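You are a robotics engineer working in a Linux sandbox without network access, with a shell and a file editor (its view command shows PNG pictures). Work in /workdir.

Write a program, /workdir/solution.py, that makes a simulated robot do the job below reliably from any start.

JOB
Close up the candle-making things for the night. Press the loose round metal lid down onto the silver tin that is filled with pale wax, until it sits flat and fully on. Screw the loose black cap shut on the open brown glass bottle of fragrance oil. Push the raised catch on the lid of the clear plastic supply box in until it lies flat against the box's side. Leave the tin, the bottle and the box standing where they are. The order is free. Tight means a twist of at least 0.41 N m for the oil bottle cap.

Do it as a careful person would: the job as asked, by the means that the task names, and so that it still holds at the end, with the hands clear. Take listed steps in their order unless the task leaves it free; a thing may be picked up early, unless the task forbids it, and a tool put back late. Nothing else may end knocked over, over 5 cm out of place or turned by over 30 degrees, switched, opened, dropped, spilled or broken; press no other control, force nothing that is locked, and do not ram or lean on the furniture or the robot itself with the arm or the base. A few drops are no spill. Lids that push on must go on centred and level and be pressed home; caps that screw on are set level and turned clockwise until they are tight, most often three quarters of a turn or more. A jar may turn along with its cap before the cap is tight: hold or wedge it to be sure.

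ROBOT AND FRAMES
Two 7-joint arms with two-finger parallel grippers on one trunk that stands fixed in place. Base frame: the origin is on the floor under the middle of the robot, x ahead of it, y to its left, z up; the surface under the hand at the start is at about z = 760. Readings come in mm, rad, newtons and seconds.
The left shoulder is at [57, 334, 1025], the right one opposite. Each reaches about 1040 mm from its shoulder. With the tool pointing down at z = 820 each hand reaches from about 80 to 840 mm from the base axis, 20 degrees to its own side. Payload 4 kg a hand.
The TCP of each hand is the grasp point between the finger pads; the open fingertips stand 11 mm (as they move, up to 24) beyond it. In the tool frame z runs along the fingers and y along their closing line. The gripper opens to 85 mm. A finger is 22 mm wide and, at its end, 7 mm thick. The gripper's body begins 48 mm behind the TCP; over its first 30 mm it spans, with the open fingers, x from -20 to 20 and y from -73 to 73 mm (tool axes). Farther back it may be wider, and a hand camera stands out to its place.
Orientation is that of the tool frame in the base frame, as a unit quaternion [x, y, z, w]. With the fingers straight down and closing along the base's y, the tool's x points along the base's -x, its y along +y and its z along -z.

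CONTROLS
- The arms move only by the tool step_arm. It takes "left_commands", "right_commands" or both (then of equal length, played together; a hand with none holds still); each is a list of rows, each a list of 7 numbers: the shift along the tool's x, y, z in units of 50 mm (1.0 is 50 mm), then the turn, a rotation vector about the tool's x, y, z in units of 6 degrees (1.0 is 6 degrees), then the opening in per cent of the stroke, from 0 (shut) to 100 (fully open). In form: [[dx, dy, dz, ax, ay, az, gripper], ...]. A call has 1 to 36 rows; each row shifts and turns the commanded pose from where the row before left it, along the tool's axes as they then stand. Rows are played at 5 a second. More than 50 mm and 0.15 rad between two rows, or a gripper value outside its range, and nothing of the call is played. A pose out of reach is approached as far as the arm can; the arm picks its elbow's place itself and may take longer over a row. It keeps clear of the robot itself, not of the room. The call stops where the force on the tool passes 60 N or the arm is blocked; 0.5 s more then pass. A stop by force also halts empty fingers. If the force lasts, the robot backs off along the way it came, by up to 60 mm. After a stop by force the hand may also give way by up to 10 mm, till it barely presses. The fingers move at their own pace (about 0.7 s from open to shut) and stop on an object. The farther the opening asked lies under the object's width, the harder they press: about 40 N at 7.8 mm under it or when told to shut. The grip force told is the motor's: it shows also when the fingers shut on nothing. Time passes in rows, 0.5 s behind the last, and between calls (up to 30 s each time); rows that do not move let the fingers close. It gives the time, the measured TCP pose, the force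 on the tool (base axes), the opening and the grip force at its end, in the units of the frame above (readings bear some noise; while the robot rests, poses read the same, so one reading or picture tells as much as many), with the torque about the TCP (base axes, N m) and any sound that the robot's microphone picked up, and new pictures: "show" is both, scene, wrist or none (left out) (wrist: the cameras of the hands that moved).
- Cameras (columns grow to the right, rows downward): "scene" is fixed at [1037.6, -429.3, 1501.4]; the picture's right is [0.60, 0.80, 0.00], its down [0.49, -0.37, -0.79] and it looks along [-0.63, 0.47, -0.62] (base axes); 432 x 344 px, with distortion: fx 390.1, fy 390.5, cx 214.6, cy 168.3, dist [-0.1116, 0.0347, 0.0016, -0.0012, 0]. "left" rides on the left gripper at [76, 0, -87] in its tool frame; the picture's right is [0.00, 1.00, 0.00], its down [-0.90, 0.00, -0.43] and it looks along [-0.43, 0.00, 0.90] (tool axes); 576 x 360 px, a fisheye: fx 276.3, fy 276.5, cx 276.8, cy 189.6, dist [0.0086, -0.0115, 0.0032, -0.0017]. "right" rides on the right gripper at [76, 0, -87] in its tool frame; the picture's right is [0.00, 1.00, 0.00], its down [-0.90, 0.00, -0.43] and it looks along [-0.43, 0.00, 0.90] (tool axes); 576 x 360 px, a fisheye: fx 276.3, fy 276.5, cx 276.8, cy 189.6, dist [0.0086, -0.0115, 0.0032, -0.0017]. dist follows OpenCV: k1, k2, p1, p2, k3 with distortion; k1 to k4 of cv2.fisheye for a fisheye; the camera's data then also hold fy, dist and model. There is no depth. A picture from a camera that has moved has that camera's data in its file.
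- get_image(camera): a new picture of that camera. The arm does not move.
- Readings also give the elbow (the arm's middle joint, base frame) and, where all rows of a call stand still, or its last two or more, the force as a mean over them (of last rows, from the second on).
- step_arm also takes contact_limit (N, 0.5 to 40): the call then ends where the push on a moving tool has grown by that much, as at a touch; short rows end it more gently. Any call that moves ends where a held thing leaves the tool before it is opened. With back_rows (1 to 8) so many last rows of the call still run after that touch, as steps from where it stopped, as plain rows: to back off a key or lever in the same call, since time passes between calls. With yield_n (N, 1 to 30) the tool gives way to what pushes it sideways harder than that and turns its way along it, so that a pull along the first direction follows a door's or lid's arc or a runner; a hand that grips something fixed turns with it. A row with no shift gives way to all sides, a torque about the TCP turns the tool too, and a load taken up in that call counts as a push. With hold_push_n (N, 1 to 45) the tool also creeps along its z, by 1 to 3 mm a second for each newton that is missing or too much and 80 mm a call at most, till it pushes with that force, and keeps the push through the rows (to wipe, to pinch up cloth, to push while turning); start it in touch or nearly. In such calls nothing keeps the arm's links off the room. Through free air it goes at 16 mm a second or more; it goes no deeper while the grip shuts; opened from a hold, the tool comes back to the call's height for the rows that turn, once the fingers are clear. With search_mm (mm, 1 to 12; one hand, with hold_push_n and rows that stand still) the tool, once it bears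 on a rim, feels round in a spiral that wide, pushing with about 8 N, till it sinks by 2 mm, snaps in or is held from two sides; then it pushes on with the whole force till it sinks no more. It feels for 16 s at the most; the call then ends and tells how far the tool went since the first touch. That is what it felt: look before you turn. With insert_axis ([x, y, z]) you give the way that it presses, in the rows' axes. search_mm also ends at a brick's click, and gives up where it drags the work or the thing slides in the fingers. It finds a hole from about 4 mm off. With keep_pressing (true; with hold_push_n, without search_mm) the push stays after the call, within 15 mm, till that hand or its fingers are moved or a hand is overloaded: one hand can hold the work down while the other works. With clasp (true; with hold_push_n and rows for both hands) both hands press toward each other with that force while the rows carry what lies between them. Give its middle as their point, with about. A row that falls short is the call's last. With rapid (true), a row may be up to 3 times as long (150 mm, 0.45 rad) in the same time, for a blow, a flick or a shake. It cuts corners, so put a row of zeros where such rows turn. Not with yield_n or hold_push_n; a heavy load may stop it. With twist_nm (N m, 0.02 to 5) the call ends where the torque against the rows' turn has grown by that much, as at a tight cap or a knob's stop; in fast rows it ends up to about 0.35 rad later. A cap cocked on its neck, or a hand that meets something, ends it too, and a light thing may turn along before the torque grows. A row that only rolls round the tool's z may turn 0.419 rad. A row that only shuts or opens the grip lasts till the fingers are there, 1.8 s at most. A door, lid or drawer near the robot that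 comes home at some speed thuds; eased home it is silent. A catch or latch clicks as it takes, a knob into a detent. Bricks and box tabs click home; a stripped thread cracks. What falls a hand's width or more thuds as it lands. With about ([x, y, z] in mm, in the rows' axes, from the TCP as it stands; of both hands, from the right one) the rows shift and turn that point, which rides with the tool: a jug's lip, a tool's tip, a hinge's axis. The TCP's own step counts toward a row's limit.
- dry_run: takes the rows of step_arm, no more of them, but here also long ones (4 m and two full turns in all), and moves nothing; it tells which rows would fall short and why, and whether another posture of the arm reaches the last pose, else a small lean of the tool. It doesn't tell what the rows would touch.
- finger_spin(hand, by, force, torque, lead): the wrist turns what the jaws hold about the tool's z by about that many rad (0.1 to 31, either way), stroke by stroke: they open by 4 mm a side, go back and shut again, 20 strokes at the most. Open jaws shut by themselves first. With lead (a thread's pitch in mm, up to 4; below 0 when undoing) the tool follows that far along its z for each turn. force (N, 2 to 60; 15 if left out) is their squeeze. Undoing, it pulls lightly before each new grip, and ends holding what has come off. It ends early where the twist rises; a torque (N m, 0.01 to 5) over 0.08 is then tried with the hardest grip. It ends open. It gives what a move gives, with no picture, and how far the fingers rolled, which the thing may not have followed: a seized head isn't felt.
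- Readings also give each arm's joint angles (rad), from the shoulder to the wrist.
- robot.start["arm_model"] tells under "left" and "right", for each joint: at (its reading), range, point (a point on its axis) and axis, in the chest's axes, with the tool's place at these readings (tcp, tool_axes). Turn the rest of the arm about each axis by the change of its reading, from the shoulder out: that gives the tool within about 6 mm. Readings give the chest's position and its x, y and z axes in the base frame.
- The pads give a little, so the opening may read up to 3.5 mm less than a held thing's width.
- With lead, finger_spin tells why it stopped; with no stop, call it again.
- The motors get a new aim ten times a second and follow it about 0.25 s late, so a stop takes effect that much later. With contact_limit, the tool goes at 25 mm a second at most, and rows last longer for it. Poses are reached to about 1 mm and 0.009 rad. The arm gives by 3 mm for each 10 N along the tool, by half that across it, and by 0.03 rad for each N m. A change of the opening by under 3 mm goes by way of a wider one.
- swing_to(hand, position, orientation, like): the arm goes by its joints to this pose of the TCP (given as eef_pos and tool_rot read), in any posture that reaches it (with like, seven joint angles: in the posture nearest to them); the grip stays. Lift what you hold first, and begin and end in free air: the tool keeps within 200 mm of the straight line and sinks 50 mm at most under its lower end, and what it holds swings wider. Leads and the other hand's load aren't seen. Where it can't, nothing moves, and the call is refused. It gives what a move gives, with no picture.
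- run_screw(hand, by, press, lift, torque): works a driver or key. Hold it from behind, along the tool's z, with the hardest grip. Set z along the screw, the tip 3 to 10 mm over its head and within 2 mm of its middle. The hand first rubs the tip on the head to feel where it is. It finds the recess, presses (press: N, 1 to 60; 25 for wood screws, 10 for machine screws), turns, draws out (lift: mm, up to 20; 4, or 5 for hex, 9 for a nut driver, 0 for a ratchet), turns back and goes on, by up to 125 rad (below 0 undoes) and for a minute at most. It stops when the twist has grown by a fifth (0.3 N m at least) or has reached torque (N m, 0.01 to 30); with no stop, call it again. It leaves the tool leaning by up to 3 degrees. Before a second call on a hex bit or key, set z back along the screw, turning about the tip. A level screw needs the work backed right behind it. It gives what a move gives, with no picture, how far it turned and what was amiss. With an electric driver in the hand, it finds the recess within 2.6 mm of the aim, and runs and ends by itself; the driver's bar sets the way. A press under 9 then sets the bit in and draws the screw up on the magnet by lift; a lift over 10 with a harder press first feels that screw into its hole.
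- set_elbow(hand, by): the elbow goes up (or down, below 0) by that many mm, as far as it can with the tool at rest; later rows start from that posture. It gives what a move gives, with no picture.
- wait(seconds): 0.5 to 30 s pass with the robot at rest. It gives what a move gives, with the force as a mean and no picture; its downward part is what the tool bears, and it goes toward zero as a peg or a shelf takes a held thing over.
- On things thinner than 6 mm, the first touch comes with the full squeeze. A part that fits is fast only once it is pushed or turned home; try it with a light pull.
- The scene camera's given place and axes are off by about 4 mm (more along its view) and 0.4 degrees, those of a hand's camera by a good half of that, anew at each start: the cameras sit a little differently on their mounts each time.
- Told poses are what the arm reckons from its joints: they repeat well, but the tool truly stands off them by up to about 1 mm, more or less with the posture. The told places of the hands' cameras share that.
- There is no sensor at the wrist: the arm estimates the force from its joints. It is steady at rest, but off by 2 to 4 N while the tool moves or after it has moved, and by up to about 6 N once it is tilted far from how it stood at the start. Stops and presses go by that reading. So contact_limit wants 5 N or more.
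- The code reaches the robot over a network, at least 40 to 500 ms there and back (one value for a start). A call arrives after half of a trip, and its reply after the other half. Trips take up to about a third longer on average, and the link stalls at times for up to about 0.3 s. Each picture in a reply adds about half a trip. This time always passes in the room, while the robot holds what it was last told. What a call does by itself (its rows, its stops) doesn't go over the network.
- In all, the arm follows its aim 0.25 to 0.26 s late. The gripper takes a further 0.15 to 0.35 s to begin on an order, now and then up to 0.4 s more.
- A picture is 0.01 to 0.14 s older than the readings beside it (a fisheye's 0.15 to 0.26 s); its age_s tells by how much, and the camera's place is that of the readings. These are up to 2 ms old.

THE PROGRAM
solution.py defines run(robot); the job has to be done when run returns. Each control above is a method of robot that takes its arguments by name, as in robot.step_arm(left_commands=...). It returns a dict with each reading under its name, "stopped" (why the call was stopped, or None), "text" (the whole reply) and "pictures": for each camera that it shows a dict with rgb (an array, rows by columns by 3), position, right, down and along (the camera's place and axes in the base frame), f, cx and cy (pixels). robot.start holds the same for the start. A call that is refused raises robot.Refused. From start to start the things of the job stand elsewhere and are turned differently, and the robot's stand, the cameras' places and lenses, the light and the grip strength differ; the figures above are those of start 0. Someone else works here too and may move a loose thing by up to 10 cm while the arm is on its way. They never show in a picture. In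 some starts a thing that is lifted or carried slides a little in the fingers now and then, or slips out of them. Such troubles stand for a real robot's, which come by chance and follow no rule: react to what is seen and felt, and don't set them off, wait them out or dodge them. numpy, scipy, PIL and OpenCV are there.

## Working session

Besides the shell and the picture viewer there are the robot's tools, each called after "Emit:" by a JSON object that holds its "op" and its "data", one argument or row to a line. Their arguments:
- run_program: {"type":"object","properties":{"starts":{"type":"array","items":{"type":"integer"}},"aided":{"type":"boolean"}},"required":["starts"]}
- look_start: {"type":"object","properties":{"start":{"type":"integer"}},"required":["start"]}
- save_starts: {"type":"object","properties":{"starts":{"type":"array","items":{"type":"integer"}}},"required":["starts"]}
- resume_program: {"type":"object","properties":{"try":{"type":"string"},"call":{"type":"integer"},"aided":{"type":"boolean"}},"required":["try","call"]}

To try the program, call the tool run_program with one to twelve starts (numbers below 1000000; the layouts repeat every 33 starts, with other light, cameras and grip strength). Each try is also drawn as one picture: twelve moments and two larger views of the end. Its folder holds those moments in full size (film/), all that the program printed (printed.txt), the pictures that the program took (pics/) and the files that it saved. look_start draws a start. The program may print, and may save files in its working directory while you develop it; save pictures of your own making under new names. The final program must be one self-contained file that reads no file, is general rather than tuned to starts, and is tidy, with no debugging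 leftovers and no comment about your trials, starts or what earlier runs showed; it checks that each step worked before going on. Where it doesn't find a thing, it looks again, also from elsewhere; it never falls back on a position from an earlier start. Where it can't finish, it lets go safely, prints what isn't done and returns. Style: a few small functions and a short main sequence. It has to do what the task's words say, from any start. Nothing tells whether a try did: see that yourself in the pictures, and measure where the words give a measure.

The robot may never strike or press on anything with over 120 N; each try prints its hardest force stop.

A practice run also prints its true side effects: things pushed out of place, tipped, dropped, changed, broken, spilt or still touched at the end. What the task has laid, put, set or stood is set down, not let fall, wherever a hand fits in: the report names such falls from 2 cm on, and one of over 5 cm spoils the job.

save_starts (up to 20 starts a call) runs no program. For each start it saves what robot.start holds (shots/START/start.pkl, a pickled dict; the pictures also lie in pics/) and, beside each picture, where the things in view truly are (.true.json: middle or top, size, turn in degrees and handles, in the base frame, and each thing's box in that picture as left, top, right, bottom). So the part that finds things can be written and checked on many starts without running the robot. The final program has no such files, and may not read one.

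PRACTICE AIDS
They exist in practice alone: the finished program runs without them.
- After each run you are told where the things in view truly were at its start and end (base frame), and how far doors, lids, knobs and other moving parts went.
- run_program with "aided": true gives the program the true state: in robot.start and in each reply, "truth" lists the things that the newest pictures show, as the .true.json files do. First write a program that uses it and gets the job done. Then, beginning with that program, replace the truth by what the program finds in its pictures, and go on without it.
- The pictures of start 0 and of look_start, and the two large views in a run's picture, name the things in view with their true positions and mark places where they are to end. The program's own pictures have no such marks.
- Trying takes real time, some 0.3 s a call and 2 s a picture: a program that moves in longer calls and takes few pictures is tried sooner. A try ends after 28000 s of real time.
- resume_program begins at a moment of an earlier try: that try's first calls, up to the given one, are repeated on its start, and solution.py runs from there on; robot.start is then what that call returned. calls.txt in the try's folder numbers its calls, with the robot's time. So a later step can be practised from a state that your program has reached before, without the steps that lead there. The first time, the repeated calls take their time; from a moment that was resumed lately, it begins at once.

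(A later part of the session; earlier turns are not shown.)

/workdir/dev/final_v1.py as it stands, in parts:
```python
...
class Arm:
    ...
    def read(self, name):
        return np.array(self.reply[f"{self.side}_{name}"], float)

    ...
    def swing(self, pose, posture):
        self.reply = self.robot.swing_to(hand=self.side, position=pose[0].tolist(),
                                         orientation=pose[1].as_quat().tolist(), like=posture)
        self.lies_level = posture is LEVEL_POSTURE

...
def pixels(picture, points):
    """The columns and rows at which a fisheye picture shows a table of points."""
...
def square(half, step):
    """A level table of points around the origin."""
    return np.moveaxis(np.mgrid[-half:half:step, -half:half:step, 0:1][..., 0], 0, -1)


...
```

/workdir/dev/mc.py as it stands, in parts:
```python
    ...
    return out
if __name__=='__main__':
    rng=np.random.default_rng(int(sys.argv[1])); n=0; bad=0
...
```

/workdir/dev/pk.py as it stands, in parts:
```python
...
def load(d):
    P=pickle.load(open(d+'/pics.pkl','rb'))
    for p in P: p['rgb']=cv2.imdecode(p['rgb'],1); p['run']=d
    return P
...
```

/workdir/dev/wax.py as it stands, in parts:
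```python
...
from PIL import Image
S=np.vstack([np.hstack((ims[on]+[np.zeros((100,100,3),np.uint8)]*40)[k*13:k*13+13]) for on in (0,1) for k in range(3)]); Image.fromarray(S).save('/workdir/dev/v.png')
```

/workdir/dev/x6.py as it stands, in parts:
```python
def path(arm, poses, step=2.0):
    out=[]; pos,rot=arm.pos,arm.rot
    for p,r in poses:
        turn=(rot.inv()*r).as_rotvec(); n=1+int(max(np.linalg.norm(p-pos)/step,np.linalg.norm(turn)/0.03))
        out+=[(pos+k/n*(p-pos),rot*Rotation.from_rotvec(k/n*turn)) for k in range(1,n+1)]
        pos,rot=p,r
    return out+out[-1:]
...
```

Emit:
{"op": "run_program", "data": {
  "starts": [200,201,202,203,204,205,206,207,208,209,210,211]
}}

```text
start 200: the program ran to its end; ended at 490 s after 289 calls; force stops 0; side effects: none; picture: runs/061_start200/film.png
truly, at the start (base frame, mm): lavender tin candle middle [748.0, 189.0, 782.0], turned 39.0 degrees; fragrance oil bottle middle [710.0, 97.0, 800.0], turned -102.0 degrees; supply box catch middle [648.0, -220.0, 813.0], turned to 80.0 degrees (shut 0.0, open 80.0); dye bottle middle [687.0, -200.0, 805.0], turned -178.0 degrees; long tealight wick middle [688.0, -148.0, 810.0], turned -90.0 degrees; dye bottle cap middle [687.0, -217.0, 805.0], turned -178.0 degrees; supply box lid middle [719.0, -220.0, 829.0], turned to -0.0 degrees (shut 0.0, open 115.0); dye bottle middle [688.0, -272.0, 805.0], turned -176.0 degrees; tin lid middle [630.0, 200.0, 766.0], turned -90.0 degrees; dye bottle cap middle [684.0, -172.0, 774.0], turned 172.0 degrees; dye bottle middle [677.0, -216.0, 774.0], turned -178.0 degrees; dye bottle middle [729.0, -181.0, 805.0], turned 12.0 degrees; dye bottle middle [687.0, -155.0, 774.0], turned 172.0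 degrees; dye bottle cap middle [677.0, -233.0, 774.0], turned -178.0 degrees; dye bottle cap middle [689.0, -289.0, 805.0], turned -176.0 degrees; dye bottle cap middle [732.0, -198.0, 805.0], turned 12.0 degrees
truly, at the end (base frame, mm): lavender tin candle middle [758.0, 187.0, 782.0], turned 40.0 degrees; fragrance oil bottle middle [709.0, 97.0, 800.0], turned -101.0 degrees; supply box catch middle [657.0, -222.0, 804.0], turned to -0.0 degrees (shut 0.0, open 80.0); dye bottle cap middle [694.0, -290.0, 805.0], turned -175.0 degrees; dye bottle middle [692.0, -273.0, 805.0], turned -175.0 degrees; dye bottle cap middle [691.0, -218.0, 805.0], turned -177.0 degrees; dye bottle cap middle [685.0, -295.0, 774.0], turned 4.0 degrees; dye bottle middle [684.0, -278.0, 774.0], turned 4.0 degrees; supply box lid middle [723.0, -221.0, 829.0], turned to -0.0 degrees (shut 0.0, open 115.0); dye bottle middle [690.0, -201.0, 805.0], turned -177.0 degrees; dye bottle cap middle [681.0, -234.0, 774.0], turned -177.0 degrees; long tealight wick middle [726.0, -261.0, 810.0], turned -89.0 degrees; dye bottle middle [680.0, -217.0, 774.0], turned -177.0 degrees; dye bottle cap middle [712.0, -299.0, 774.0], turned 3.0 degrees; dye bottle middle [711.0, -282.0, 774.0], turned 3.0 degrees; lift-out tray middle [724.0, -221.0, 804.0], turned -89.0 degrees
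truly, parts that move: supply box catch turns from 0 (shut) to 80 (open) degrees: 80 at the start, -0 to 80 on the way, -0 at the end; supply box lid turns from 0 (shut) to 115 (open) degrees: -0 at the start, -0 to -0 on the way, -0 at the end
Done with pressing the lid on the tin: all round it stands -0.0 to 0.3 mm over its seat
Done with screwing the cap on the bottle: it resists with 0.66 N m
Done with pushing in the box's catch: it lies flat

start 201: the program ran to its end; ended at 449 s after 299 calls; force stops 0; side effects: none; picture: runs/061_start201/film.png
truly, at the start (base frame, mm): lavender tin candle middle [712.0, 35.0, 782.0], turned 123.0 degrees; fragrance oil bottle middle [588.0, -75.0, 800.0], turned -108.0 degrees; supply box catch middle [598.0, -220.0, 813.0], turned to 80.0 degrees (shut 0.0, open 80.0); supply box lid middle [669.0, -220.0, 829.0], turned to -0.0 degrees (shut 0.0, open 115.0); dye bottle cap middle [637.0, -217.0, 805.0], turned -178.0 degrees; dye bottle middle [638.0, -272.0, 805.0], turned -176.0 degrees; dye bottle middle [637.0, -200.0, 805.0], turned -178.0 degrees; dye bottle cap middle [639.0, -289.0, 805.0], turned -176.0 degrees; long tealight wick middle [638.0, -148.0, 810.0], turned -90.0 degrees; dye bottle middle [627.0, -216.0, 774.0], turned -178.0 degrees; long tealight wick middle [672.0, -260.0, 810.0], turned -90.0 degrees; dye bottle middle [629.0, -277.0, 774.0], turned 3.0 degrees; lift-out tray middle [670.0, -220.0, 804.0], turned -90.0 degrees; dye bottle cap middle [682.0, -198.0, 805.0], turned 12.0 degrees; dye bottle middle [679.0, -181.0, 805.0], turned 12.0 degrees; dye bottle cap middle [630.0, -294.0, 774.0], turned 3.0 degrees
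truly, at the end (base frame, mm): lavender tin candle middle [720.0, 32.0, 782.0], turned 123.0 degrees; fragrance oil bottle middle [587.0, -75.0, 800.0], turned -123.0 degrees; supply box catch middle [608.0, -223.0, 804.0], turned to -0.0 degrees (shut 0.0, open 80.0); dye bottle cap middle [644.0, -291.0, 805.0], turned -175.0 degrees; dye bottle middle [642.0, -273.0, 805.0], turned -175.0 degrees; dye bottle cap middle [641.0, -219.0, 805.0], turned -177.0 degrees; supply box lid middle [673.0, -222.0, 829.0], turned to -0.0 degrees (shut 0.0, open 115.0); dye bottle cap middle [635.0, -296.0, 774.0], turned 4.0 degrees; dye bottle middle [634.0, -279.0, 774.0], turned 4.0 degrees; dye bottle middle [640.0, -202.0, 805.0], turned -177.0 degrees; long tealight wick middle [676.0, -262.0, 810.0], turned -89.0 degrees; dye bottle cap middle [631.0, -235.0, 774.0], turned -177.0 degrees; dye bottle cap middle [662.0, -299.0, 774.0], turned 3.0 degrees; dye bottle middle [631.0, -218.0, 774.0], turned -177.0 degrees; lift-out tray middle [674.0, -222.0, 804.0], turned -89.0 degrees; long tealight wick middle [705.0, -283.0, 810.0], turned -89.0 degrees
truly, parts that move: supply box catch turns from 0 (shut) to 80 (open) degrees: 80 at the start, -0 to 80 on the way, -0 at the end; supply box lid turns from 0 (shut) to 115 (open) degrees: -0 at the start, -0 to -0 on the way, -0 at the end
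Done with pressing the lid on the tin: all round it stands -0.3 to -0.2 mm over its seat
Done with screwing the cap on the bottle: it resists with 0.72 N m
Done with pushing in the box's catch: it lies flat

start 202: the program ran to its end; ended at 499 s after 295 calls; force stops 0; side effects: none; picture: runs/061_start202/film.png
truly, at the start (base frame, mm): lavender tin candle middle [738.0, 269.0, 782.0], turned -99.0 degrees; fragrance oil bottle middle [744.0, -38.0, 800.0], turned 177.0 degrees; supply box catch middle [648.0, -220.0, 813.0], turned to 80.0 degrees (shut 0.0, open 80.0); dye bottle cap middle [687.0, -217.0, 805.0], turned -178.0 degrees; dye bottle middle [687.0, -199.0, 805.0], turned -178.0 degrees; dye bottle middle [688.0, -271.0, 805.0], turned -176.0 degrees; supply box lid middle [719.0, -220.0, 829.0], turned to -0.0 degrees (shut 0.0, open 115.0); dye bottle cap middle [689.0, -289.0, 805.0], turned -176.0 degrees; long tealight wick middle [688.0, -148.0, 810.0], turned -90.0 degrees; dye bottle middle [677.0, -215.0, 774.0], turned -178.0 degrees; dye bottle cap middle [677.0, -233.0, 774.0], turned -178.0 degrees; dye bottle middle [679.0, -276.0, 774.0], turned 3.0 degrees; dye bottle cap middle [684.0, -172.0, 774.0], turned 172.0 degrees; dye bottle cap middle [680.0, -294.0, 774.0], turned 3.0 degrees; lift-out tray middle [720.0, -220.0, 804.0], turned -90.0 degrees; long tealight wick middle [722.0, -260.0, 810.0], turned -90.0 degrees
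truly, at the end (base frame, mm): lavender tin candle middle [744.0, 269.0, 782.0], turned -99.0 degrees; fragrance oil bottle middle [744.0, -39.0, 800.0], turned 166.0 degrees; supply box catch middle [659.0, -222.0, 804.0], turned to -0.0 degrees (shut 0.0, open 80.0); dye bottle cap middle [694.0, -290.0, 805.0], turned -176.0 degrees; dye bottle middle [692.0, -273.0, 805.0], turned -176.0 degrees; dye bottle cap middle [692.0, -218.0, 805.0], turned -177.0 degrees; dye bottle cap middle [685.0, -295.0, 774.0], turned 4.0 degrees; dye bottle middle [684.0, -278.0, 774.0], turned 4.0 degrees; supply box lid middle [724.0, -221.0, 829.0], turned to -0.0 degrees (shut 0.0, open 115.0); dye bottle middle [691.0, -201.0, 805.0], turned -177.0 degrees; dye bottle cap middle [682.0, -234.0, 774.0], turned -177.0 degrees; long tealight wick middle [727.0, -261.0, 810.0], turned -89.0 degrees; dye bottle middle [681.0, -217.0, 774.0], turned -177.0 degrees; dye bottle cap middle [712.0, -299.0, 774.0], turned 3.0 degrees; dye bottle middle [712.0, -282.0, 774.0], turned 3.0 degrees; tin lid middle [744.0, 269.0, 800.0], turned -69.0 degrees
truly, parts that move: supply box catch turns from 0 (shut) to 80 (open) degrees: 80 at the start, -0 to 80 on the way, -0 at the end; supply box lid turns from 0 (shut) to 115 (open) degrees: -0 at the start, -0 to -0 on the way, -0 at the end
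Done with pressing the lid on the tin: all round it stands 0.3 to 0.3 mm over its seat
Done with screwing the cap on the bottle: it resists with 0.69 N m
Done with pushing in the box's catch: it lies flat

start 203: the program ran to its end; ended at 742 s after 408 calls; force stops 0; side effects: none; picture: runs/061_start203/film.png
truly, at the start (base frame, mm): lavender tin candle middle [795.0, 51.0, 782.0], turned 179.0 degrees; fragrance oil bottle middle [603.0, -76.0, 800.0], turned 66.0 degrees; supply box catch middle [648.0, -220.0, 813.0], turned to 80.0 degrees (shut 0.0, open 80.0); tin lid middle [630.0, 200.0, 766.0], turned -90.0 degrees; oil bottle cap middle [630.0, 30.0, 766.0], turned -90.0 degrees; dye bottle middle [687.0, -200.0, 805.0], turned -178.0 degrees; dye bottle cap middle [687.0, -217.0, 805.0], turned -178.0 degrees; long tealight wick middle [688.0, -148.0, 810.0], turned -90.0 degrees; supply box lid middle [719.0, -220.0, 829.0], turned to -0.0 degrees (shut 0.0, open 115.0); dye bottle middle [688.0, -272.0, 805.0], turned -176.0 degrees; dye bottle cap middle [689.0, -289.0, 805.0], turned -176.0 degrees; dye bottle middle [677.0, -216.0, 774.0], turned -178.0 degrees; dye bottle cap middle [684.0, -172.0, 774.0], turned 172.0 degrees; dye bottle middle [687.0, -155.0, 774.0], turned 172.0 degrees; dye bottle middle [729.0, -181.0, 805.0], turned 12.0 degrees; dye bottle middle [679.0, -277.0, 774.0], turned 3.0 degrees
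truly, at the end (base frame, mm): lavender tin candle middle [830.0, 59.0, 782.0], turned 162.0 degrees; fragrance oil bottle middle [604.0, -72.0, 800.0], turned 63.0 degrees; supply box catch middle [658.0, -222.0, 804.0], turned to -0.0 degrees (shut 0.0, open 80.0); dye bottle cap middle [694.0, -290.0, 805.0], turned -175.0 degrees; dye bottle middle [692.0, -273.0, 805.0], turned -175.0 degrees; dye bottle cap middle [691.0, -218.0, 805.0], turned -177.0 degrees; dye bottle cap middle [685.0, -295.0, 774.0], turned 4.0 degrees; dye bottle middle [684.0, -278.0, 774.0], turned 4.0 degrees; supply box lid middle [723.0, -221.0, 829.0], turned to -0.0 degrees (shut 0.0, open 115.0); dye bottle middle [690.0, -201.0, 805.0], turned -177.0 degrees; oil bottle cap middle [604.0, -72.0, 837.0], turned -87.0 degrees; dye bottle cap middle [681.0, -234.0, 774.0], turned -177.0 degrees; long tealight wick middle [726.0, -261.0, 810.0], turned -89.0 degrees; dye bottle middle [681.0, -217.0, 774.0], turned -177.0 degrees; dye bottle cap middle [712.0, -299.0, 774.0], turned 3.0 degrees; dye bottle middle [712.0, -282.0, 774.0], turned 3.0 degrees
truly, parts that move: supply box catch turns from 0 (shut) to 80 (open) degrees: 80 at the start, -0 to 80 on the way, -0 at the end; supply box lid turns from 0 (shut) to 115 (open) degrees: -0 at the start, -0 to -0 on the way, -0 at the end
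Trouble with pressing the lid on the tin: the left hand was stopped: stopped in row 3 (left hand): the held thing left the tool; the commanded pose is now the measured one
Done with screwing the cap on the bottle: it resists with 0.62 N m
Done with pushing in the box's catch: it lies flat
Trouble with pressing the lid on the tin: the lid lay tilted at the tin
Done with pressing the lid on the tin: all round it stands 0.1 to 0.2 mm over its seat

start 204: the program ran to its end; ended at 504 s after 295 calls; force stops 0; side effects: none; picture: runs/061_start204/film.png
truly, at the start (base frame, mm): lavender tin candle middle [715.0, 51.0, 782.0], turned 103.0 degrees; fragrance oil bottle middle [635.0, -55.0, 800.0], turned -162.0 degrees; supply box catch middle [598.0, -270.0, 813.0], turned to 80.0 degrees (shut 0.0, open 80.0); dye bottle cap middle [639.0, -339.0, 805.0], turned -176.0 degrees; dye bottle middle [638.0, -322.0, 805.0], turned -176.0 degrees; supply box lid middle [669.0, -270.0, 829.0], turned to -0.0 degrees (shut 0.0, open 115.0); dye bottle cap middle [637.0, -267.0, 805.0], turned -178.0 degrees; long tealight wick middle [672.0, -310.0, 810.0], turned -90.0 degrees; dye bottle middle [637.0, -250.0, 805.0], turned -178.0 degrees; dye bottle cap middle [630.0, -344.0, 774.0], turned 3.0 degrees; dye bottle middle [629.0, -327.0, 774.0], turned 3.0 degrees; dye bottle cap middle [627.0, -283.0, 774.0], turned -178.0 degrees; dye bottle cap middle [657.0, -348.0, 774.0], turned 2.0 degrees; long tealight wick middle [700.0, -332.0, 810.0], turned -90.0 degrees; lift-out tray middle [670.0, -270.0, 804.0], turned -90.0 degrees; dye bottle middle [657.0, -331.0, 774.0], turned 2.0 degrees
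truly, at the end (base frame, mm): lavender tin candle middle [723.0, 48.0, 782.0], turned 105.0 degrees; fragrance oil bottle middle [635.0, -54.0, 800.0], turned -161.0 degrees; supply box catch middle [608.0, -272.0, 804.0], turned to -0.0 degrees (shut 0.0, open 80.0); dye bottle middle [642.0, -323.0, 805.0], turned -175.0 degrees; dye bottle cap middle [644.0, -340.0, 805.0], turned -175.0 degrees; dye bottle cap middle [641.0, -268.0, 805.0], turned -177.0 degrees; supply box lid middle [673.0, -271.0, 829.0], turned to -0.0 degrees (shut 0.0, open 115.0); dye bottle middle [640.0, -251.0, 805.0], turned -177.0 degrees; dye bottle middle [634.0, -328.0, 774.0], turned 4.0 degrees; dye bottle cap middle [631.0, -284.0, 774.0], turned -177.0 degrees; dye bottle cap middle [635.0, -345.0, 774.0], turned 4.0 degrees; long tealight wick middle [677.0, -311.0, 810.0], turned -89.0 degrees; dye bottle middle [630.0, -267.0, 774.0], turned -177.0 degrees; long tealight wick middle [640.0, -200.0, 810.0], turned -89.0 degrees; lift-out tray middle [674.0, -271.0, 804.0], turned -89.0 degrees; dye bottle cap middle [685.0, -248.0, 805.0], turned 13.0 degrees
truly, parts that move: supply box catch turns from 0 (shut) to 80 (open) degrees: 80 at the start, -0 to 80 on the way, -0 at the end; supply box lid turns from 0 (shut) to 115 (open) degrees: -0 at the start, -0 to -0 on the way, -0 at the end
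Done with pressing the lid on the tin: all round it stands 0.0 to 0.0 mm over its seat
Done with screwing the cap on the bottle: it resists with 0.63 N m
Done with pushing in the box's catch: it lies flat

start 205: the program ran to its end; ended at 512 s after 356 calls; force stops 0; side effects: none; picture: runs/061_start205/film.png
truly, at the start (base frame, mm): lavender tin candle middle [783.0, 149.0, 782.0], turned -172.0 degrees; fragrance oil bottle middle [782.0, 15.0, 800.0], turned -152.0 degrees; supply box catch middle [698.0, -220.0, 813.0], turned to 80.0 degrees (shut 0.0, open 80.0); tin lid middle [680.0, 200.0, 766.0], turned -90.0 degrees; dye bottle middle [737.0, -200.0, 805.0], turned -178.0 degrees; dye bottle cap middle [737.0, -217.0, 805.0], turned -178.0 degrees; long tealight wick middle [738.0, -148.0, 810.0], turned -90.0 degrees; oil bottle cap middle [680.0, 30.0, 766.0], turned -90.0 degrees; supply box lid middle [769.0, -220.0, 829.0], turned to -0.0 degrees (shut 0.0, open 115.0); dye bottle middle [738.0, -272.0, 805.0], turned -176.0 degrees; dye bottle middle [727.0, -216.0, 774.0], turned -178.0 degrees
truly, at the end (base frame, mm): lavender tin candle middle [794.0, 147.0, 782.0], turned -172.0 degrees; fragrance oil bottle middle [782.0, 15.0, 800.0], turned -170.0 degrees; supply box catch middle [709.0, -222.0, 804.0], turned to -0.0 degrees (shut 0.0, open 80.0); dye bottle cap middle [746.0, -289.0, 805.0], turned -175.0 degrees; dye bottle middle [744.0, -272.0, 805.0], turned -175.0 degrees; dye bottle cap middle [742.0, -217.0, 805.0], turned -176.0 degrees; dye bottle cap middle [737.0, -294.0, 774.0], turned 4.0 degrees; dye bottle middle [736.0, -277.0, 774.0], turned 4.0 degrees; dye bottle middle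 [741.0, -200.0, 805.0], turned -176.0 degrees; supply box lid middle [774.0, -220.0, 829.0], turned to -0.0 degrees (shut 0.0, open 115.0); dye bottle cap middle [733.0, -234.0, 774.0], turned -176.0 degrees; dye bottle middle [731.0, -216.0, 774.0], turned -176.0 degrees; long tealight wick middle [778.0, -260.0, 810.0], turned -88.0 degrees; dye bottle cap middle [765.0, -298.0, 774.0], turned 3.0 degrees; dye bottle middle [764.0, -281.0, 774.0], turned 3.0 degrees; long tealight wick middle [740.0, -149.0, 810.0], turned -88.0 degrees
truly, parts that move: supply box catch turns from 0 (shut) to 80 (open) degrees: 80 at the start, -0 to 80 on the way, -0 at the end; supply box lid turns from 0 (shut) to 115 (open) degrees: -0 at the start, -0 to -0 on the way, -0 at the end
Done with pressing the lid on the tin: all round it stands 0.2 to 0.3 mm over its seat
Done with screwing the cap on the bottle: it resists with 0.66 N m
Done with pushing in the box's catch: it lies flat

start 206: the program ran to its end; ended at 510 s after 277 calls; force stops 0; side effects: none; picture: runs/061_start206/film.png
truly, at the start (base frame, mm): lavender tin candle middle [727.0, 262.0, 782.0], turned 25.0 degrees; fragrance oil bottle middle [599.0, -60.0, 800.0], turned -80.0 degrees; supply box catch middle [648.0, -220.0, 813.0], turned to 80.0 degrees (shut 0.0, open 80.0); dye bottle middle [688.0, -272.0, 805.0], turned -176.0 degrees; dye bottle cap middle [687.0, -217.0, 805.0], turned -178.0 degrees; dye bottle middle [687.0, -200.0, 805.0], turned -178.0 degrees; dye bottle cap middle [689.0, -289.0, 805.0], turned -176.0 degrees; supply box lid middle [719.0, -220.0, 829.0], turned to -0.0 degrees (shut 0.0, open 115.0); long tealight wick middle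 [688.0, -148.0, 810.0], turned -90.0 degrees; dye bottle cap middle [677.0, -233.0, 774.0], turned -178.0 degrees; dye bottle middle [677.0, -216.0, 774.0], turned -178.0 degrees; dye bottle middle [679.0, -277.0, 774.0], turned 3.0 degrees; dye bottle cap middle [680.0, -294.0, 774.0], turned 3.0 degrees; long tealight wick middle [722.0, -260.0, 810.0], turned -90.0 degrees; lift-out tray middle [720.0, -220.0, 804.0], turned -90.0 degrees; dye bottle cap middle [684.0, -172.0, 774.0], turned 172.0 degrees
truly, at the end (base frame, mm): lavender tin candle middle [735.0, 260.0, 782.0], turned 25.0 degrees; fragrance oil bottle middle [600.0, -62.0, 800.0], turned -82.0 degrees; supply box catch middle [658.0, -222.0, 804.0], turned to -0.0 degrees (shut 0.0, open 80.0); dye bottle cap middle [693.0, -290.0, 805.0], turned -176.0 degrees; dye bottle middle [691.0, -273.0, 805.0], turned -176.0 degrees; dye bottle cap middle [691.0, -218.0, 805.0], turned -178.0 degrees; dye bottle cap middle [684.0, -295.0, 774.0], turned 4.0 degrees; dye bottle middle [683.0, -278.0, 774.0], turned 4.0 degrees; supply box lid middle [723.0, -221.0, 829.0], turned to -0.0 degrees (shut 0.0, open 115.0); dye bottle middle [690.0, -201.0, 805.0], turned -178.0 degrees; dye bottle cap middle [681.0, -234.0, 774.0], turned -178.0 degrees; long tealight wick middle [726.0, -261.0, 810.0], turned -89.0 degrees; oil bottle cap middle [600.0, -62.0, 837.0], turned -82.0 degrees; dye bottle middle [680.0, -217.0, 774.0], turned -178.0 degrees; dye bottle cap middle [711.0, -299.0, 774.0], turned 3.0 degrees; tin lid middle [735.0, 260.0, 800.0], turned -95.0 degrees
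truly, parts that move: supply box catch turns from 0 (shut) to 80 (open) degrees: 80 at the start, -0 to 80 on the way, -0 at the end; supply box lid turns from 0 (shut) to 115 (open) degrees: -0 at the start, -0 to -0 on the way, -0 at the end
Done with pressing the lid on the tin: all round it stands 0.1 to 0.3 mm over its seat
Done with screwing the cap on the bottle: it resists with 0.64 N m
Done with pushing in the box's catch: it lies flat

start 207: the program ran to its end; ended at 591 s after 291 calls; force stops 0; side effects: none; picture: runs/061_start207/film.png
truly, at the start (base frame, mm): lavender tin candle middle [795.0, 134.0, 782.0], turned -63.0 degrees; fragrance oil bottle middle [731.0, -13.0, 800.0], turned -53.0 degrees; supply box catch middle [698.0, -170.0, 813.0], turned to 80.0 degrees (shut 0.0, open 80.0); dye bottle middle [738.0, -222.0, 805.0], turned -176.0 degrees; dye bottle cap middle [739.0, -239.0, 805.0], turned -176.0 degrees; dye bottle cap middle [737.0, -167.0, 805.0], turned -178.0 degrees; dye bottle middle [737.0, -150.0, 805.0], turned -178.0 degrees; supply box lid middle [769.0, -170.0, 829.0], turned to -0.0 degrees (shut 0.0, open 115.0); dye bottle middle [729.0, -227.0, 774.0], turned 3.0 degrees; dye bottle cap middle [730.0, -244.0, 774.0], turned 3.0 degrees; dye bottle cap middle [727.0, -183.0, 774.0], turned -178.0 degrees; dye bottle middle [727.0, -166.0, 774.0], turned -178.0 degrees; long tealight wick middle [738.0, -98.0, 810.0], turned -90.0 degrees; long tealight wick middle [772.0, -210.0, 810.0], turned -90.0 degrees; lift-out tray middle [770.0, -170.0, 804.0], turned -90.0 degrees; dye bottle middle [757.0, -231.0, 774.0], turned 2.0 degrees
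truly, at the end (base frame, mm): lavender tin candle middle [802.0, 132.0, 782.0], turned -62.0 degrees; fragrance oil bottle middle [733.0, -12.0, 800.0], turned -51.0 degrees; supply box catch middle [708.0, -171.0, 804.0], turned to -0.0 degrees (shut 0.0, open 80.0); dye bottle cap middle [744.0, -239.0, 805.0], turned -175.0 degrees; dye bottle middle [743.0, -222.0, 805.0], turned -175.0 degrees; dye bottle cap middle [736.0, -245.0, 774.0], turned 4.0 degrees; dye bottle middle [734.0, -227.0, 774.0], turned 4.0 degrees; dye bottle cap middle [741.0, -167.0, 805.0], turned -177.0 degrees; dye bottle cap middle [732.0, -184.0, 774.0], turned -177.0 degrees; supply box lid middle [773.0, -170.0, 829.0], turned to -0.0 degrees (shut 0.0, open 115.0); dye bottle middle [740.0, -150.0, 805.0], turned -177.0 degrees; dye bottle cap middle [763.0, -248.0, 774.0], turned 3.0 degrees; long tealight wick middle [777.0, -210.0, 810.0], turned -89.0 degrees; dye bottle middle [731.0, -167.0, 774.0], turned -177.0 degrees; dye bottle middle [762.0, -231.0, 774.0], turned 3.0 degrees; lift-out tray middle [774.0, -170.0, 804.0], turned -89.0 degrees
truly, parts that move: supply box catch turns from 0 (shut) to 80 (open) degrees: 80 at the start, -0 to 80 on the way, -0 at the end; supply box lid turns from 0 (shut) to 115 (open) degrees: -0 at the start, -0 to -0 on the way, -0 at the end
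Done with pressing the lid on the tin: all round it stands -0.1 to -0.0 mm over its seat
Done with screwing the cap on the bottle: it resists with 0.60 N m
Done with pushing in the box's catch: it lies flat

start 208: the program ran to its end; ended at 597 s after 378 calls; force stops 0; side effects: none; picture: runs/061_start208/film.png
truly, at the start (base frame, mm): lavender tin candle middle [828.0, 285.0, 782.0], turned -20.0 degrees; fragrance oil bottle middle [819.0, 156.0, 800.0], turned -49.0 degrees; supply box catch middle [698.0, -220.0, 813.0], turned to 80.0 degrees (shut 0.0, open 80.0); tin lid middle [680.0, 200.0, 766.0], turned -90.0 degrees; oil bottle cap middle [680.0, 30.0, 766.0], turned -90.0 degrees; dye bottle middle [737.0, -199.0, 805.0], turned -178.0 degrees; dye bottle cap middle [737.0, -217.0, 805.0], turned -178.0 degrees; long tealight wick middle [738.0, -148.0, 810.0], turned -90.0 degrees; dye bottle middle [738.0, -271.0, 805.0], turned -176.0 degrees; supply box lid middle [769.0, -220.0, 829.0], turned to -0.0 degrees (shut 0.0, open 115.0); dye bottle middle [727.0, -215.0, 774.0], turned -178.0 degrees; dye bottle cap middle [739.0, -289.0, 805.0], turned -176.0 degrees; dye bottle cap middle [727.0, -233.0, 774.0], turned -178.0 degrees; dye bottle cap middle [734.0, -172.0, 774.0], turned 172.0 degrees; dye bottle middle [737.0, -155.0, 774.0], turned 172.0 degrees; dye bottle middle [729.0, -276.0, 774.0], turned 3.0 degrees
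truly, at the end (base frame, mm): lavender tin candle middle [834.0, 272.0, 782.0], turned -21.0 degrees; fragrance oil bottle middle [820.0, 159.0, 800.0], turned -58.0 degrees; supply box catch middle [709.0, -221.0, 804.0], turned to -0.0 degrees (shut 0.0, open 80.0); dye bottle cap middle [746.0, -289.0, 805.0], turned -175.0 degrees; dye bottle middle [744.0, -272.0, 805.0], turned -175.0 degrees; dye bottle cap middle [743.0, -217.0, 805.0], turned -177.0 degrees; dye bottle cap middle [737.0, -295.0, 774.0], turned 4.0 degrees; dye bottle middle [736.0, -277.0, 774.0], turned 4.0 degrees; dye bottle middle [742.0, -200.0, 805.0], turned -177.0 degrees; supply box lid middle [775.0, -220.0, 829.0], turned to -0.0 degrees (shut 0.0, open 115.0); dye bottle cap middle [733.0, -234.0, 774.0], turned -177.0 degrees; dye bottle middle [732.0, -216.0, 774.0], turned -177.0 degrees; long tealight wick middle [778.0, -260.0, 810.0], turned -89.0 degrees; dye bottle cap middle [764.0, -298.0, 774.0], turned 3.0 degrees; long tealight wick middle [741.0, -149.0, 810.0], turned -89.0 degrees; lift-out tray middle [775.0, -220.0, 804.0], turned -89.0 degrees
truly, parts that move: supply box catch turns from 0 (shut) to 80 (open) degrees: 80 at the start, -0 to 80 on the way, -0 at the end; supply box lid turns from 0 (shut) to 115 (open) degrees: -0 at the start, -0 to -0 on the way, -0 at the end
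Done with pressing the lid on the tin: all round it stands 0.5 to 0.9 mm over its seat
Done with screwing the cap on the bottle: it resists with 0.67 N m
Done with pushing in the box's catch: it lies flat

start 209: the program ran to its end; ended at 478 s after 291 calls; force stops 0; side effects: none; picture: runs/061_start209/film.png
truly, at the start (base frame, mm): lavender tin candle middle [765.0, 158.0, 782.0], turned -174.0 degrees; fragrance oil bottle middle [718.0, -91.0, 800.0], turned 162.0 degrees; supply box catch middle [698.0, -270.0, 813.0], turned to 80.0 degrees (shut 0.0, open 80.0); tin lid middle [680.0, 150.0, 766.0], turned -90.0 degrees; oil bottle cap middle [680.0, -20.0, 766.0], turned -90.0 degrees; dye bottle middle [738.0, -322.0, 805.0], turned -176.0 degrees; dye bottle cap middle [737.0, -267.0, 805.0], turned -178.0 degrees; dye bottle middle [737.0, -250.0, 805.0], turned -178.0 degrees; dye bottle cap middle [739.0, -339.0, 805.0], turned -176.0 degrees; supply box lid middle [769.0, -270.0, 829.0], turned to -0.0 degrees (shut 0.0, open 115.0); dye bottle cap middle [727.0, -283.0, 774.0], turned -178.0 degrees; long tealight wick middle [738.0, -198.0, 810.0], turned -90.0 degrees; dye bottle middle [727.0, -266.0, 774.0], turned -178.0 degrees; dye bottle middle [729.0, -327.0, 774.0], turned 3.0 degrees; dye bottle cap middle [730.0, -344.0, 774.0], turned 3.0 degrees; dye bottle cap middle [734.0, -222.0, 774.0], turned 172.0 degrees
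truly, at the end (base frame, mm): lavender tin candle middle [774.0, 156.0, 782.0], turned -175.0 degrees; fragrance oil bottle middle [720.0, -91.0, 800.0], turned 164.0 degrees; supply box catch middle [708.0, -272.0, 804.0], turned to -0.0 degrees (shut 0.0, open 80.0); dye bottle middle [743.0, -322.0, 805.0], turned -175.0 degrees; dye bottle cap middle [745.0, -339.0, 805.0], turned -175.0 degrees; dye bottle cap middle [741.0, -268.0, 805.0], turned -176.0 degrees; dye bottle middle [740.0, -250.0, 805.0], turned -176.0 degrees; supply box lid middle [774.0, -270.0, 829.0], turned to -0.0 degrees (shut 0.0, open 115.0); dye bottle middle [735.0, -328.0, 774.0], turned 4.0 degrees; dye bottle cap middle [732.0, -284.0, 774.0], turned -176.0 degrees; dye bottle cap middle [736.0, -345.0, 774.0], turned 4.0 degrees; dye bottle middle [731.0, -267.0, 774.0], turned -176.0 degrees; long tealight wick middle [740.0, -199.0, 810.0], turned -88.0 degrees; long tealight wick middle [777.0, -310.0, 810.0], turned -89.0 degrees; dye bottle cap middle [737.0, -223.0, 774.0], turned 174.0 degrees; lift-out tray middle [774.0, -270.0, 804.0], turned -88.0 degrees
truly, parts that move: supply box catch turns from 0 (shut) to 80 (open) degrees: 80 at the start, -0 to 80 on the way, -0 at the end; supply box lid turns from 0 (shut) to 115 (open) degrees: -0 at the start, -0 to -0 on the way, -0 at the end
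Done with pressing the lid on the tin: all round it stands 0.5 to 0.8 mm over its seat
Done with screwing the cap on the bottle: it resists with 0.64 N m
Done with pushing in the box's catch: it lies flat

start 210: the program ran to its end; ended at 523 s after 292 calls; force stops 0; side effects: none; picture: runs/061_start210/film.png
truly, at the start (base frame, mm): lavender tin candle middle [728.0, 180.0, 782.0], turned -177.0 degrees; fragrance oil bottle middle [621.0, -7.0, 800.0], turned 53.0 degrees; supply box catch middle [598.0, -170.0, 813.0], turned to 80.0 degrees (shut 0.0, open 80.0); supply box lid middle [669.0, -170.0, 829.0], turned to -0.0 degrees (shut 0.0, open 115.0); dye bottle cap middle [637.0, -167.0, 805.0], turned -178.0 degrees; dye bottle middle [638.0, -221.0, 805.0], turned -176.0 degrees; dye bottle middle [637.0, -149.0, 805.0], turned -178.0 degrees; dye bottle cap middle [639.0, -239.0, 805.0], turned -176.0 degrees; long tealight wick middle [638.0, -98.0, 810.0], turned -90.0 degrees; long tealight wick middle [672.0, -210.0, 810.0], turned -90.0 degrees; dye bottle middle [627.0, -165.0, 774.0], turned -178.0 degrees; lift-out tray middle [670.0, -170.0, 804.0], turned -90.0 degrees; dye bottle middle [629.0, -226.0, 774.0], turned 3.0 degrees; dye bottle cap middle [682.0, -148.0, 805.0], turned 12.0 degrees; dye bottle middle [679.0, -131.0, 805.0], turned 12.0 degrees; dye bottle cap middle [630.0, -244.0, 774.0], turned 3.0 degrees
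truly, at the end (base frame, mm): lavender tin candle middle [735.0, 179.0, 782.0], turned -177.0 degrees; fragrance oil bottle middle [620.0, -7.0, 800.0], turned 53.0 degrees; supply box catch middle [608.0, -172.0, 804.0], turned to -0.0 degrees (shut 0.0, open 80.0); dye bottle cap middle [643.0, -240.0, 805.0], turned -176.0 degrees; dye bottle middle [642.0, -223.0, 805.0], turned -176.0 degrees; dye bottle cap middle [635.0, -246.0, 774.0], turned 4.0 degrees; dye bottle middle [633.0, -228.0, 774.0], turned 4.0 degrees; supply box lid middle [673.0, -172.0, 829.0], turned to -0.0 degrees (shut 0.0, open 115.0); dye bottle cap middle [641.0, -168.0, 805.0], turned -178.0 degrees; long tealight wick middle [676.0, -212.0, 810.0], turned -90.0 degrees; dye bottle cap middle [662.0, -249.0, 774.0], turned 3.0 degrees; dye bottle middle [640.0, -151.0, 805.0], turned -178.0 degrees; dye bottle middle [661.0, -232.0, 774.0], turned 2.0 degrees; dye bottle cap middle [631.0, -185.0, 774.0], turned -178.0 degrees; long tealight wick middle [704.0, -233.0, 810.0], turned -90.0 degrees; dye bottle middle [631.0, -167.0, 774.0], turned -178.0 degrees
truly, parts that move: supply box catch turns from 0 (shut) to 80 (open) degrees: 80 at the start, -0 to 80 on the way, -0 at the end; supply box lid turns from 0 (shut) to 115 (open) degrees: -0 at the start, -0 to -0 on the way, -0 at the end
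Done with pressing the lid on the tin: all round it stands -0.3 to -0.2 mm over its seat
Done with screwing the cap on the bottle: it resists with 0.61 N m
Done with pushing in the box's catch: it lies flat

start 211: the program ran to its end; ended at 515 s after 309 calls; force stops 0; side effects: none; picture: runs/061_start211/film.png
truly, at the start (base frame, mm): lavender tin candle middle [721.0, 278.0, 782.0], turned 91.0 degrees; fragrance oil bottle middle [640.0, 91.0, 800.0], turned 127.0 degrees; supply box catch middle [648.0, -220.0, 813.0], turned to 80.0 degrees (shut 0.0, open 80.0); tin lid middle [630.0, 200.0, 766.0], turned -90.0 degrees; oil bottle cap middle [630.0, 30.0, 766.0], turned -90.0 degrees; long tealight wick middle [688.0, -148.0, 810.0], turned -90.0 degrees; dye bottle middle [687.0, -200.0, 805.0], turned -178.0 degrees; dye bottle cap middle [687.0, -217.0, 805.0], turned -178.0 degrees; supply box lid middle [719.0, -220.0, 829.0], turned to -0.0 degrees (shut 0.0, open 115.0); dye bottle middle [688.0, -272.0, 805.0], turned -176.0 degrees; dye bottle cap middle [684.0, -172.0, 774.0], turned 172.0 degrees; dye bottle middle [687.0, -155.0, 774.0], turned 172.0 degrees; dye bottle middle [677.0, -216.0, 774.0], turned -178.0 degrees; dye bottle middle [729.0, -181.0, 805.0], turned 12.0 degrees; dye bottle cap middle [689.0, -289.0, 805.0], turned -176.0 degrees; dye bottle cap middle [677.0, -233.0, 774.0], turned -178.0 degrees
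truly, at the end (base frame, mm): lavender tin candle middle [720.0, 222.0, 782.0], turned 88.0 degrees; fragrance oil bottle middle [639.0, 90.0, 800.0], turned 128.0 degrees; supply box catch middle [658.0, -221.0, 804.0], turned to -0.0 degrees (shut 0.0, open 80.0); dye bottle cap middle [693.0, -289.0, 805.0], turned -175.0 degrees; dye bottle middle [692.0, -272.0, 805.0], turned -175.0 degrees; dye bottle cap middle [691.0, -217.0, 805.0], turned -177.0 degrees; dye bottle cap middle [685.0, -295.0, 774.0], turned 4.0 degrees; dye bottle middle [684.0, -278.0, 774.0], turned 4.0 degrees; supply box lid middle [723.0, -220.0, 829.0], turned to -0.0 degrees (shut 0.0, open 115.0); dye bottle middle [690.0, -200.0, 805.0], turned -177.0 degrees; dye bottle cap middle [681.0, -234.0, 774.0], turned -177.0 degrees; oil bottle cap middle [639.0, 90.0, 837.0], turned -110.0 degrees; long tealight wick middle [726.0, -260.0, 810.0], turned -89.0 degrees; dye bottle middle [681.0, -217.0, 774.0], turned -177.0 degrees; tin lid middle [720.0, 222.0, 800.0], turned -92.0 degrees; dye bottle cap middle [712.0, -298.0, 774.0], turned 3.0 degrees
truly, parts that move: supply box catch turns from 0 (shut) to 80 (open) degrees: 80 at the start, -0 to 80 on the way, -0 at the end; supply box lid turns from 0 (shut) to 115 (open) degrees: -0 at the start, -0 to -0 on the way, -0 at the end
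Done with pressing the lid on the tin: all round it stands -0.1 to -0.0 mm over its seat
Done with screwing the cap on the bottle: it resists with 0.49 N m
Done with pushing in the box's catch: it lies flat
```

```bash
cd /workdir; ls runs/061_start203 runs/061_start203/film; ls runs/061_start203/pics | grep png | tr '\n' ' '; cat dev/tw.py | head -30
```

```text
runs/061_start203:
calls.txt
film
film.png
pics
printed.txt
solution.py

runs/061_start203/film:
00_0s.png
01_41s.png
02_63s.png
03_100s.png
04_128s.png
05_185s.png
06_232s.png
07_320s.png
08_398s.png
09_552s.png
10_647s.png
11_742s.png
000_left.png 000_right.png 000_scene.png 006_left.png 009_left.png 011_left.png 014_right.png 016_right.png 019_right.png 022_left.png 025_left.png 043_left.png 065_left.png 068_left.png 085_left.png 087_left.png 090_left.png 092_right.png 094_right.png 097_right.png 100_left.png 102_left.png 112_left.png 116_left.png 124_left.png 132_right.png 262_left.png 264_left.png 266_left.png 269_right.png 271_right.png 273_right.png 275_right.png 298_right.png 303_left.png 305_left.png 307_left.png 310_right.png 312_right.png 314_right.png 316_left.png 318_left.png 320_left.png 322_left.png 324_right.png 326_right.png 329_right.png 331_right.png 334_left.png 336_left.png 372_left.png 374_left.png 376_left.png 378_right.png 380_right.png 382_right.png 385_left.png 388_left.png 404_left.png 422_left.png 425_left.png 435_left.png import pickle, numpy as np, sys, re, glob
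from scipy.spatial.transform import Rotation as R
for run in sorted(glob.glob(f'runs/{sys.argv[1]}_start*'),key=lambda s:int(s.split('start')[1])):
    P=pickle.load(open(run+'/pics.pkl','rb'))
    a=[p for p in P if 'side' in p['tag']]
    if not a: continue
    t0=a[-1]['truth']; t1=P[-1]['truth']
    a1=[p for p in P if p['tag']=='log' and p['n']>a[-1]['n']]
    if not a1: continue
    t1=a1[0]['truth']
    c,b='oil bottle cap','fragrance oil bottle'
    w=lambda x:(x+180)%360-180
    db=w(t1[b]['yaw']-t0[b]['yaw']); dc=w(t1[c]['yaw']-t0[c]['yaw'])
    L=open(run+'/log.txt').read()
    S=[eval(re.search(r'\] (\[[^\]]*\])',l[l.index(' F '):]).group(1)) for l in L.split('\n') if 'stroke' in l]
    f=re.findall(r' f ([\d.]+)',L)[-1]
    print(run[9:],re.search(r'hold by (.*)',L).group(1),'f',f,'bottle',db,'cap rel',360-(dc-db),'n',len(S),S[-3:] if len(S[-2])<4 else S[-2:])
```

View /workdir/runs/061_start203/film.png

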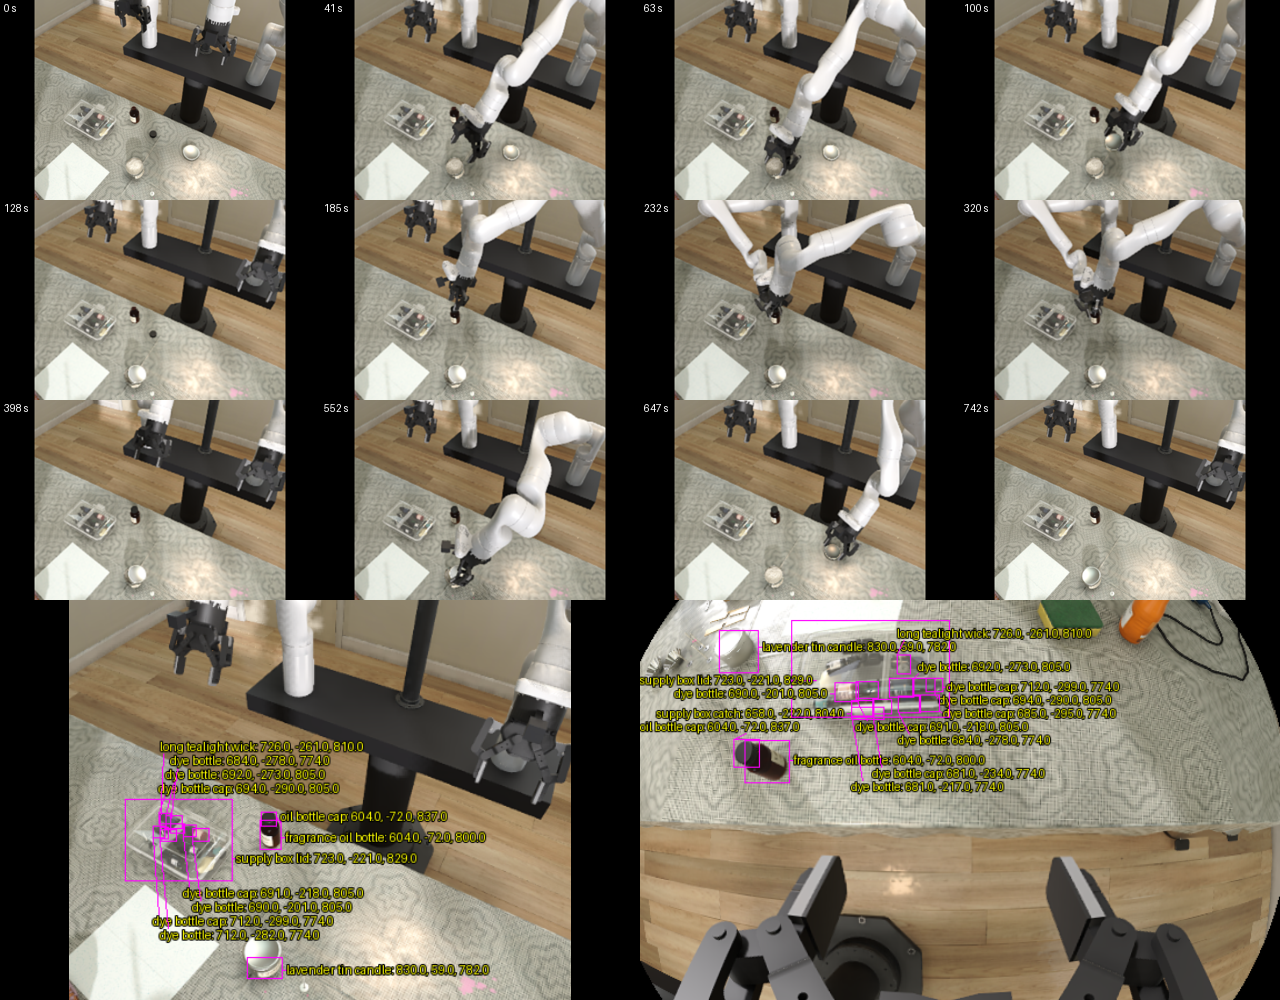

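```bash
cd /workdir; cat runs/061_start203/pics/022_left.json | head -c 700; echo; cat > dev/track.py <<'EOF'
import sys,glob,json,os
exec(open('/workdir/dev/final_v1.py').read())
from PIL import Image
def pic(f):
    j=json.load(open(f[:-4]+'.json')); j={k:(np.array(v) if isinstance(v,list) else v) for k,v in j.items()}
    j['rgb']=np.array(Image.open(f).convert('RGB')); j.setdefault('f',j.get('fx')); return j
if __name__=='__main__':
    d=sys.argv[1]; c=np.array([float(sys.argv[2]),float(sys.argv[3]),804]); ims=[]
    for f in sorted(glob.glob(d+'/pics/*_[lr]*.png')):
        p=pic(f)
        if np.linalg.norm((p['position']-c)[:2])>float(sys.argv[4]): continue
        im=cv2.remap(p['rgb'],*pixels(p,c+square(80,1.0)[::-1,::-1]),cv2.INTER_CUBIC).copy()
        cv2.circle(im,(79,79),32,(255,0,0),1); cv2.putText(im,os.path.basename(f)[:5],(2,12),0,0.45,(255,0,0),1); ims.append(im)
    ims+=[ims[0]*0]*(-len(ims)%8)
    Image.fromarray(np.vstack([np.hstack(ims[k:k+8]) for k in range(0,len(ims),8)])).save('/workdir/dev/v.png')
EOF
python3 dev/track.py runs/061_start203 795 51 190
```

```text
{"position": [763.7, 61.9, 990.4], "right": [-0.362, -0.9321, 0.0042], "down": [-0.9103, 0.3526, -0.217], "along": [0.2008, -0.0823, -0.9762], "f": 276.3, "cx": 276.8, "cy": 189.6, "fy": 276.5, "dist": [0.0086, -0.0115, 0.0032, -0.0017], "model": "fisheye", "age_s": 0.22}
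```

View /workdir/dev/v.png

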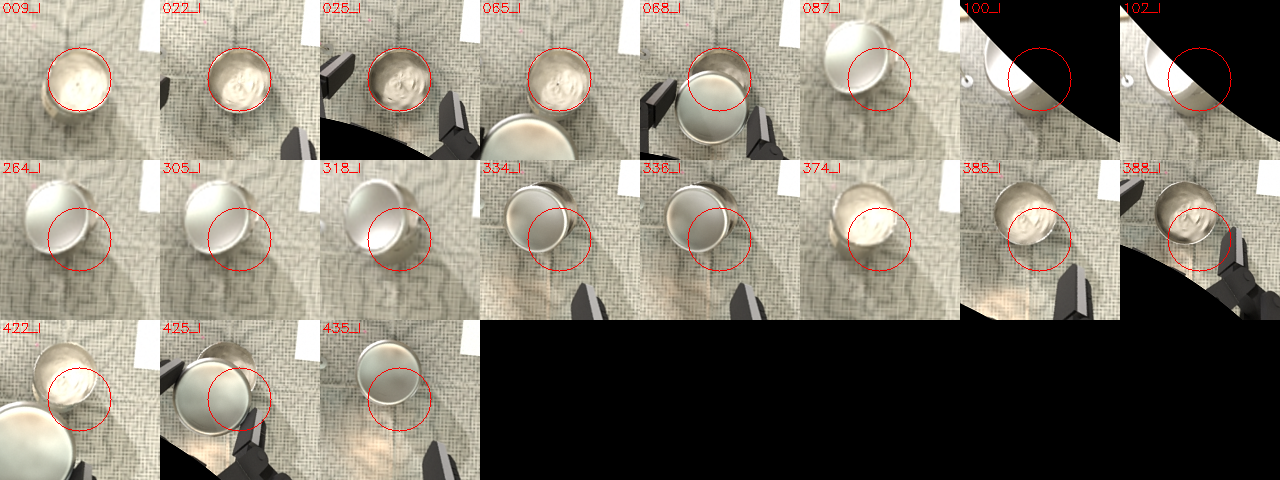

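```bash
cd /workdir; sed -n 55,82p runs/061_start203/calls.txt | tr '\n' ';'; grep -n get_image runs/061_start203/calls.txt | head -14 | tr '\n' ';'
```

```text
55 113.3 s step_arm;56 115.9 s step_arm;57 118.0 s step_arm;58 119.3 s step_arm;59 120.9 s step_arm;60 123.1 s step_arm;61 124.7 s step_arm;62 127.9 s step_arm;63 129.1 s swing_to;64 131.6 s step_arm;65 131.9 s get_image;66 134.0 s step_arm;67 134.3 s get_image;68 137.0 s step_arm;69 137.3 s get_image;70 140.3 s step_arm;71 140.6 s get_image;72 142.8 s step_arm;73 143.2 s get_image;74 145.8 s step_arm;75 146.1 s get_image;76 153.6 s step_arm;77 153.9 s get_image;78 155.4 s step_arm;79 155.7 s get_image;80 157.8 s step_arm;81 159.0 s step_arm;82 160.4 s step_arm;4:4 19.3 s get_image;6:6 21.7 s get_image;8:8 24.6 s get_image;10:10 27.9 s get_image;12:12 30.2 s get_image;14:14 33.4 s get_image;16:16 41.2 s get_image;19:19 46.0 s get_image;32:32 69.2 s get_image;49:49 100.0 s get_image;52:52 104.0 s get_image;65:65 131.9 s get_image;67:67 134.3 s get_image;69:69 137.3 s get_image;
```

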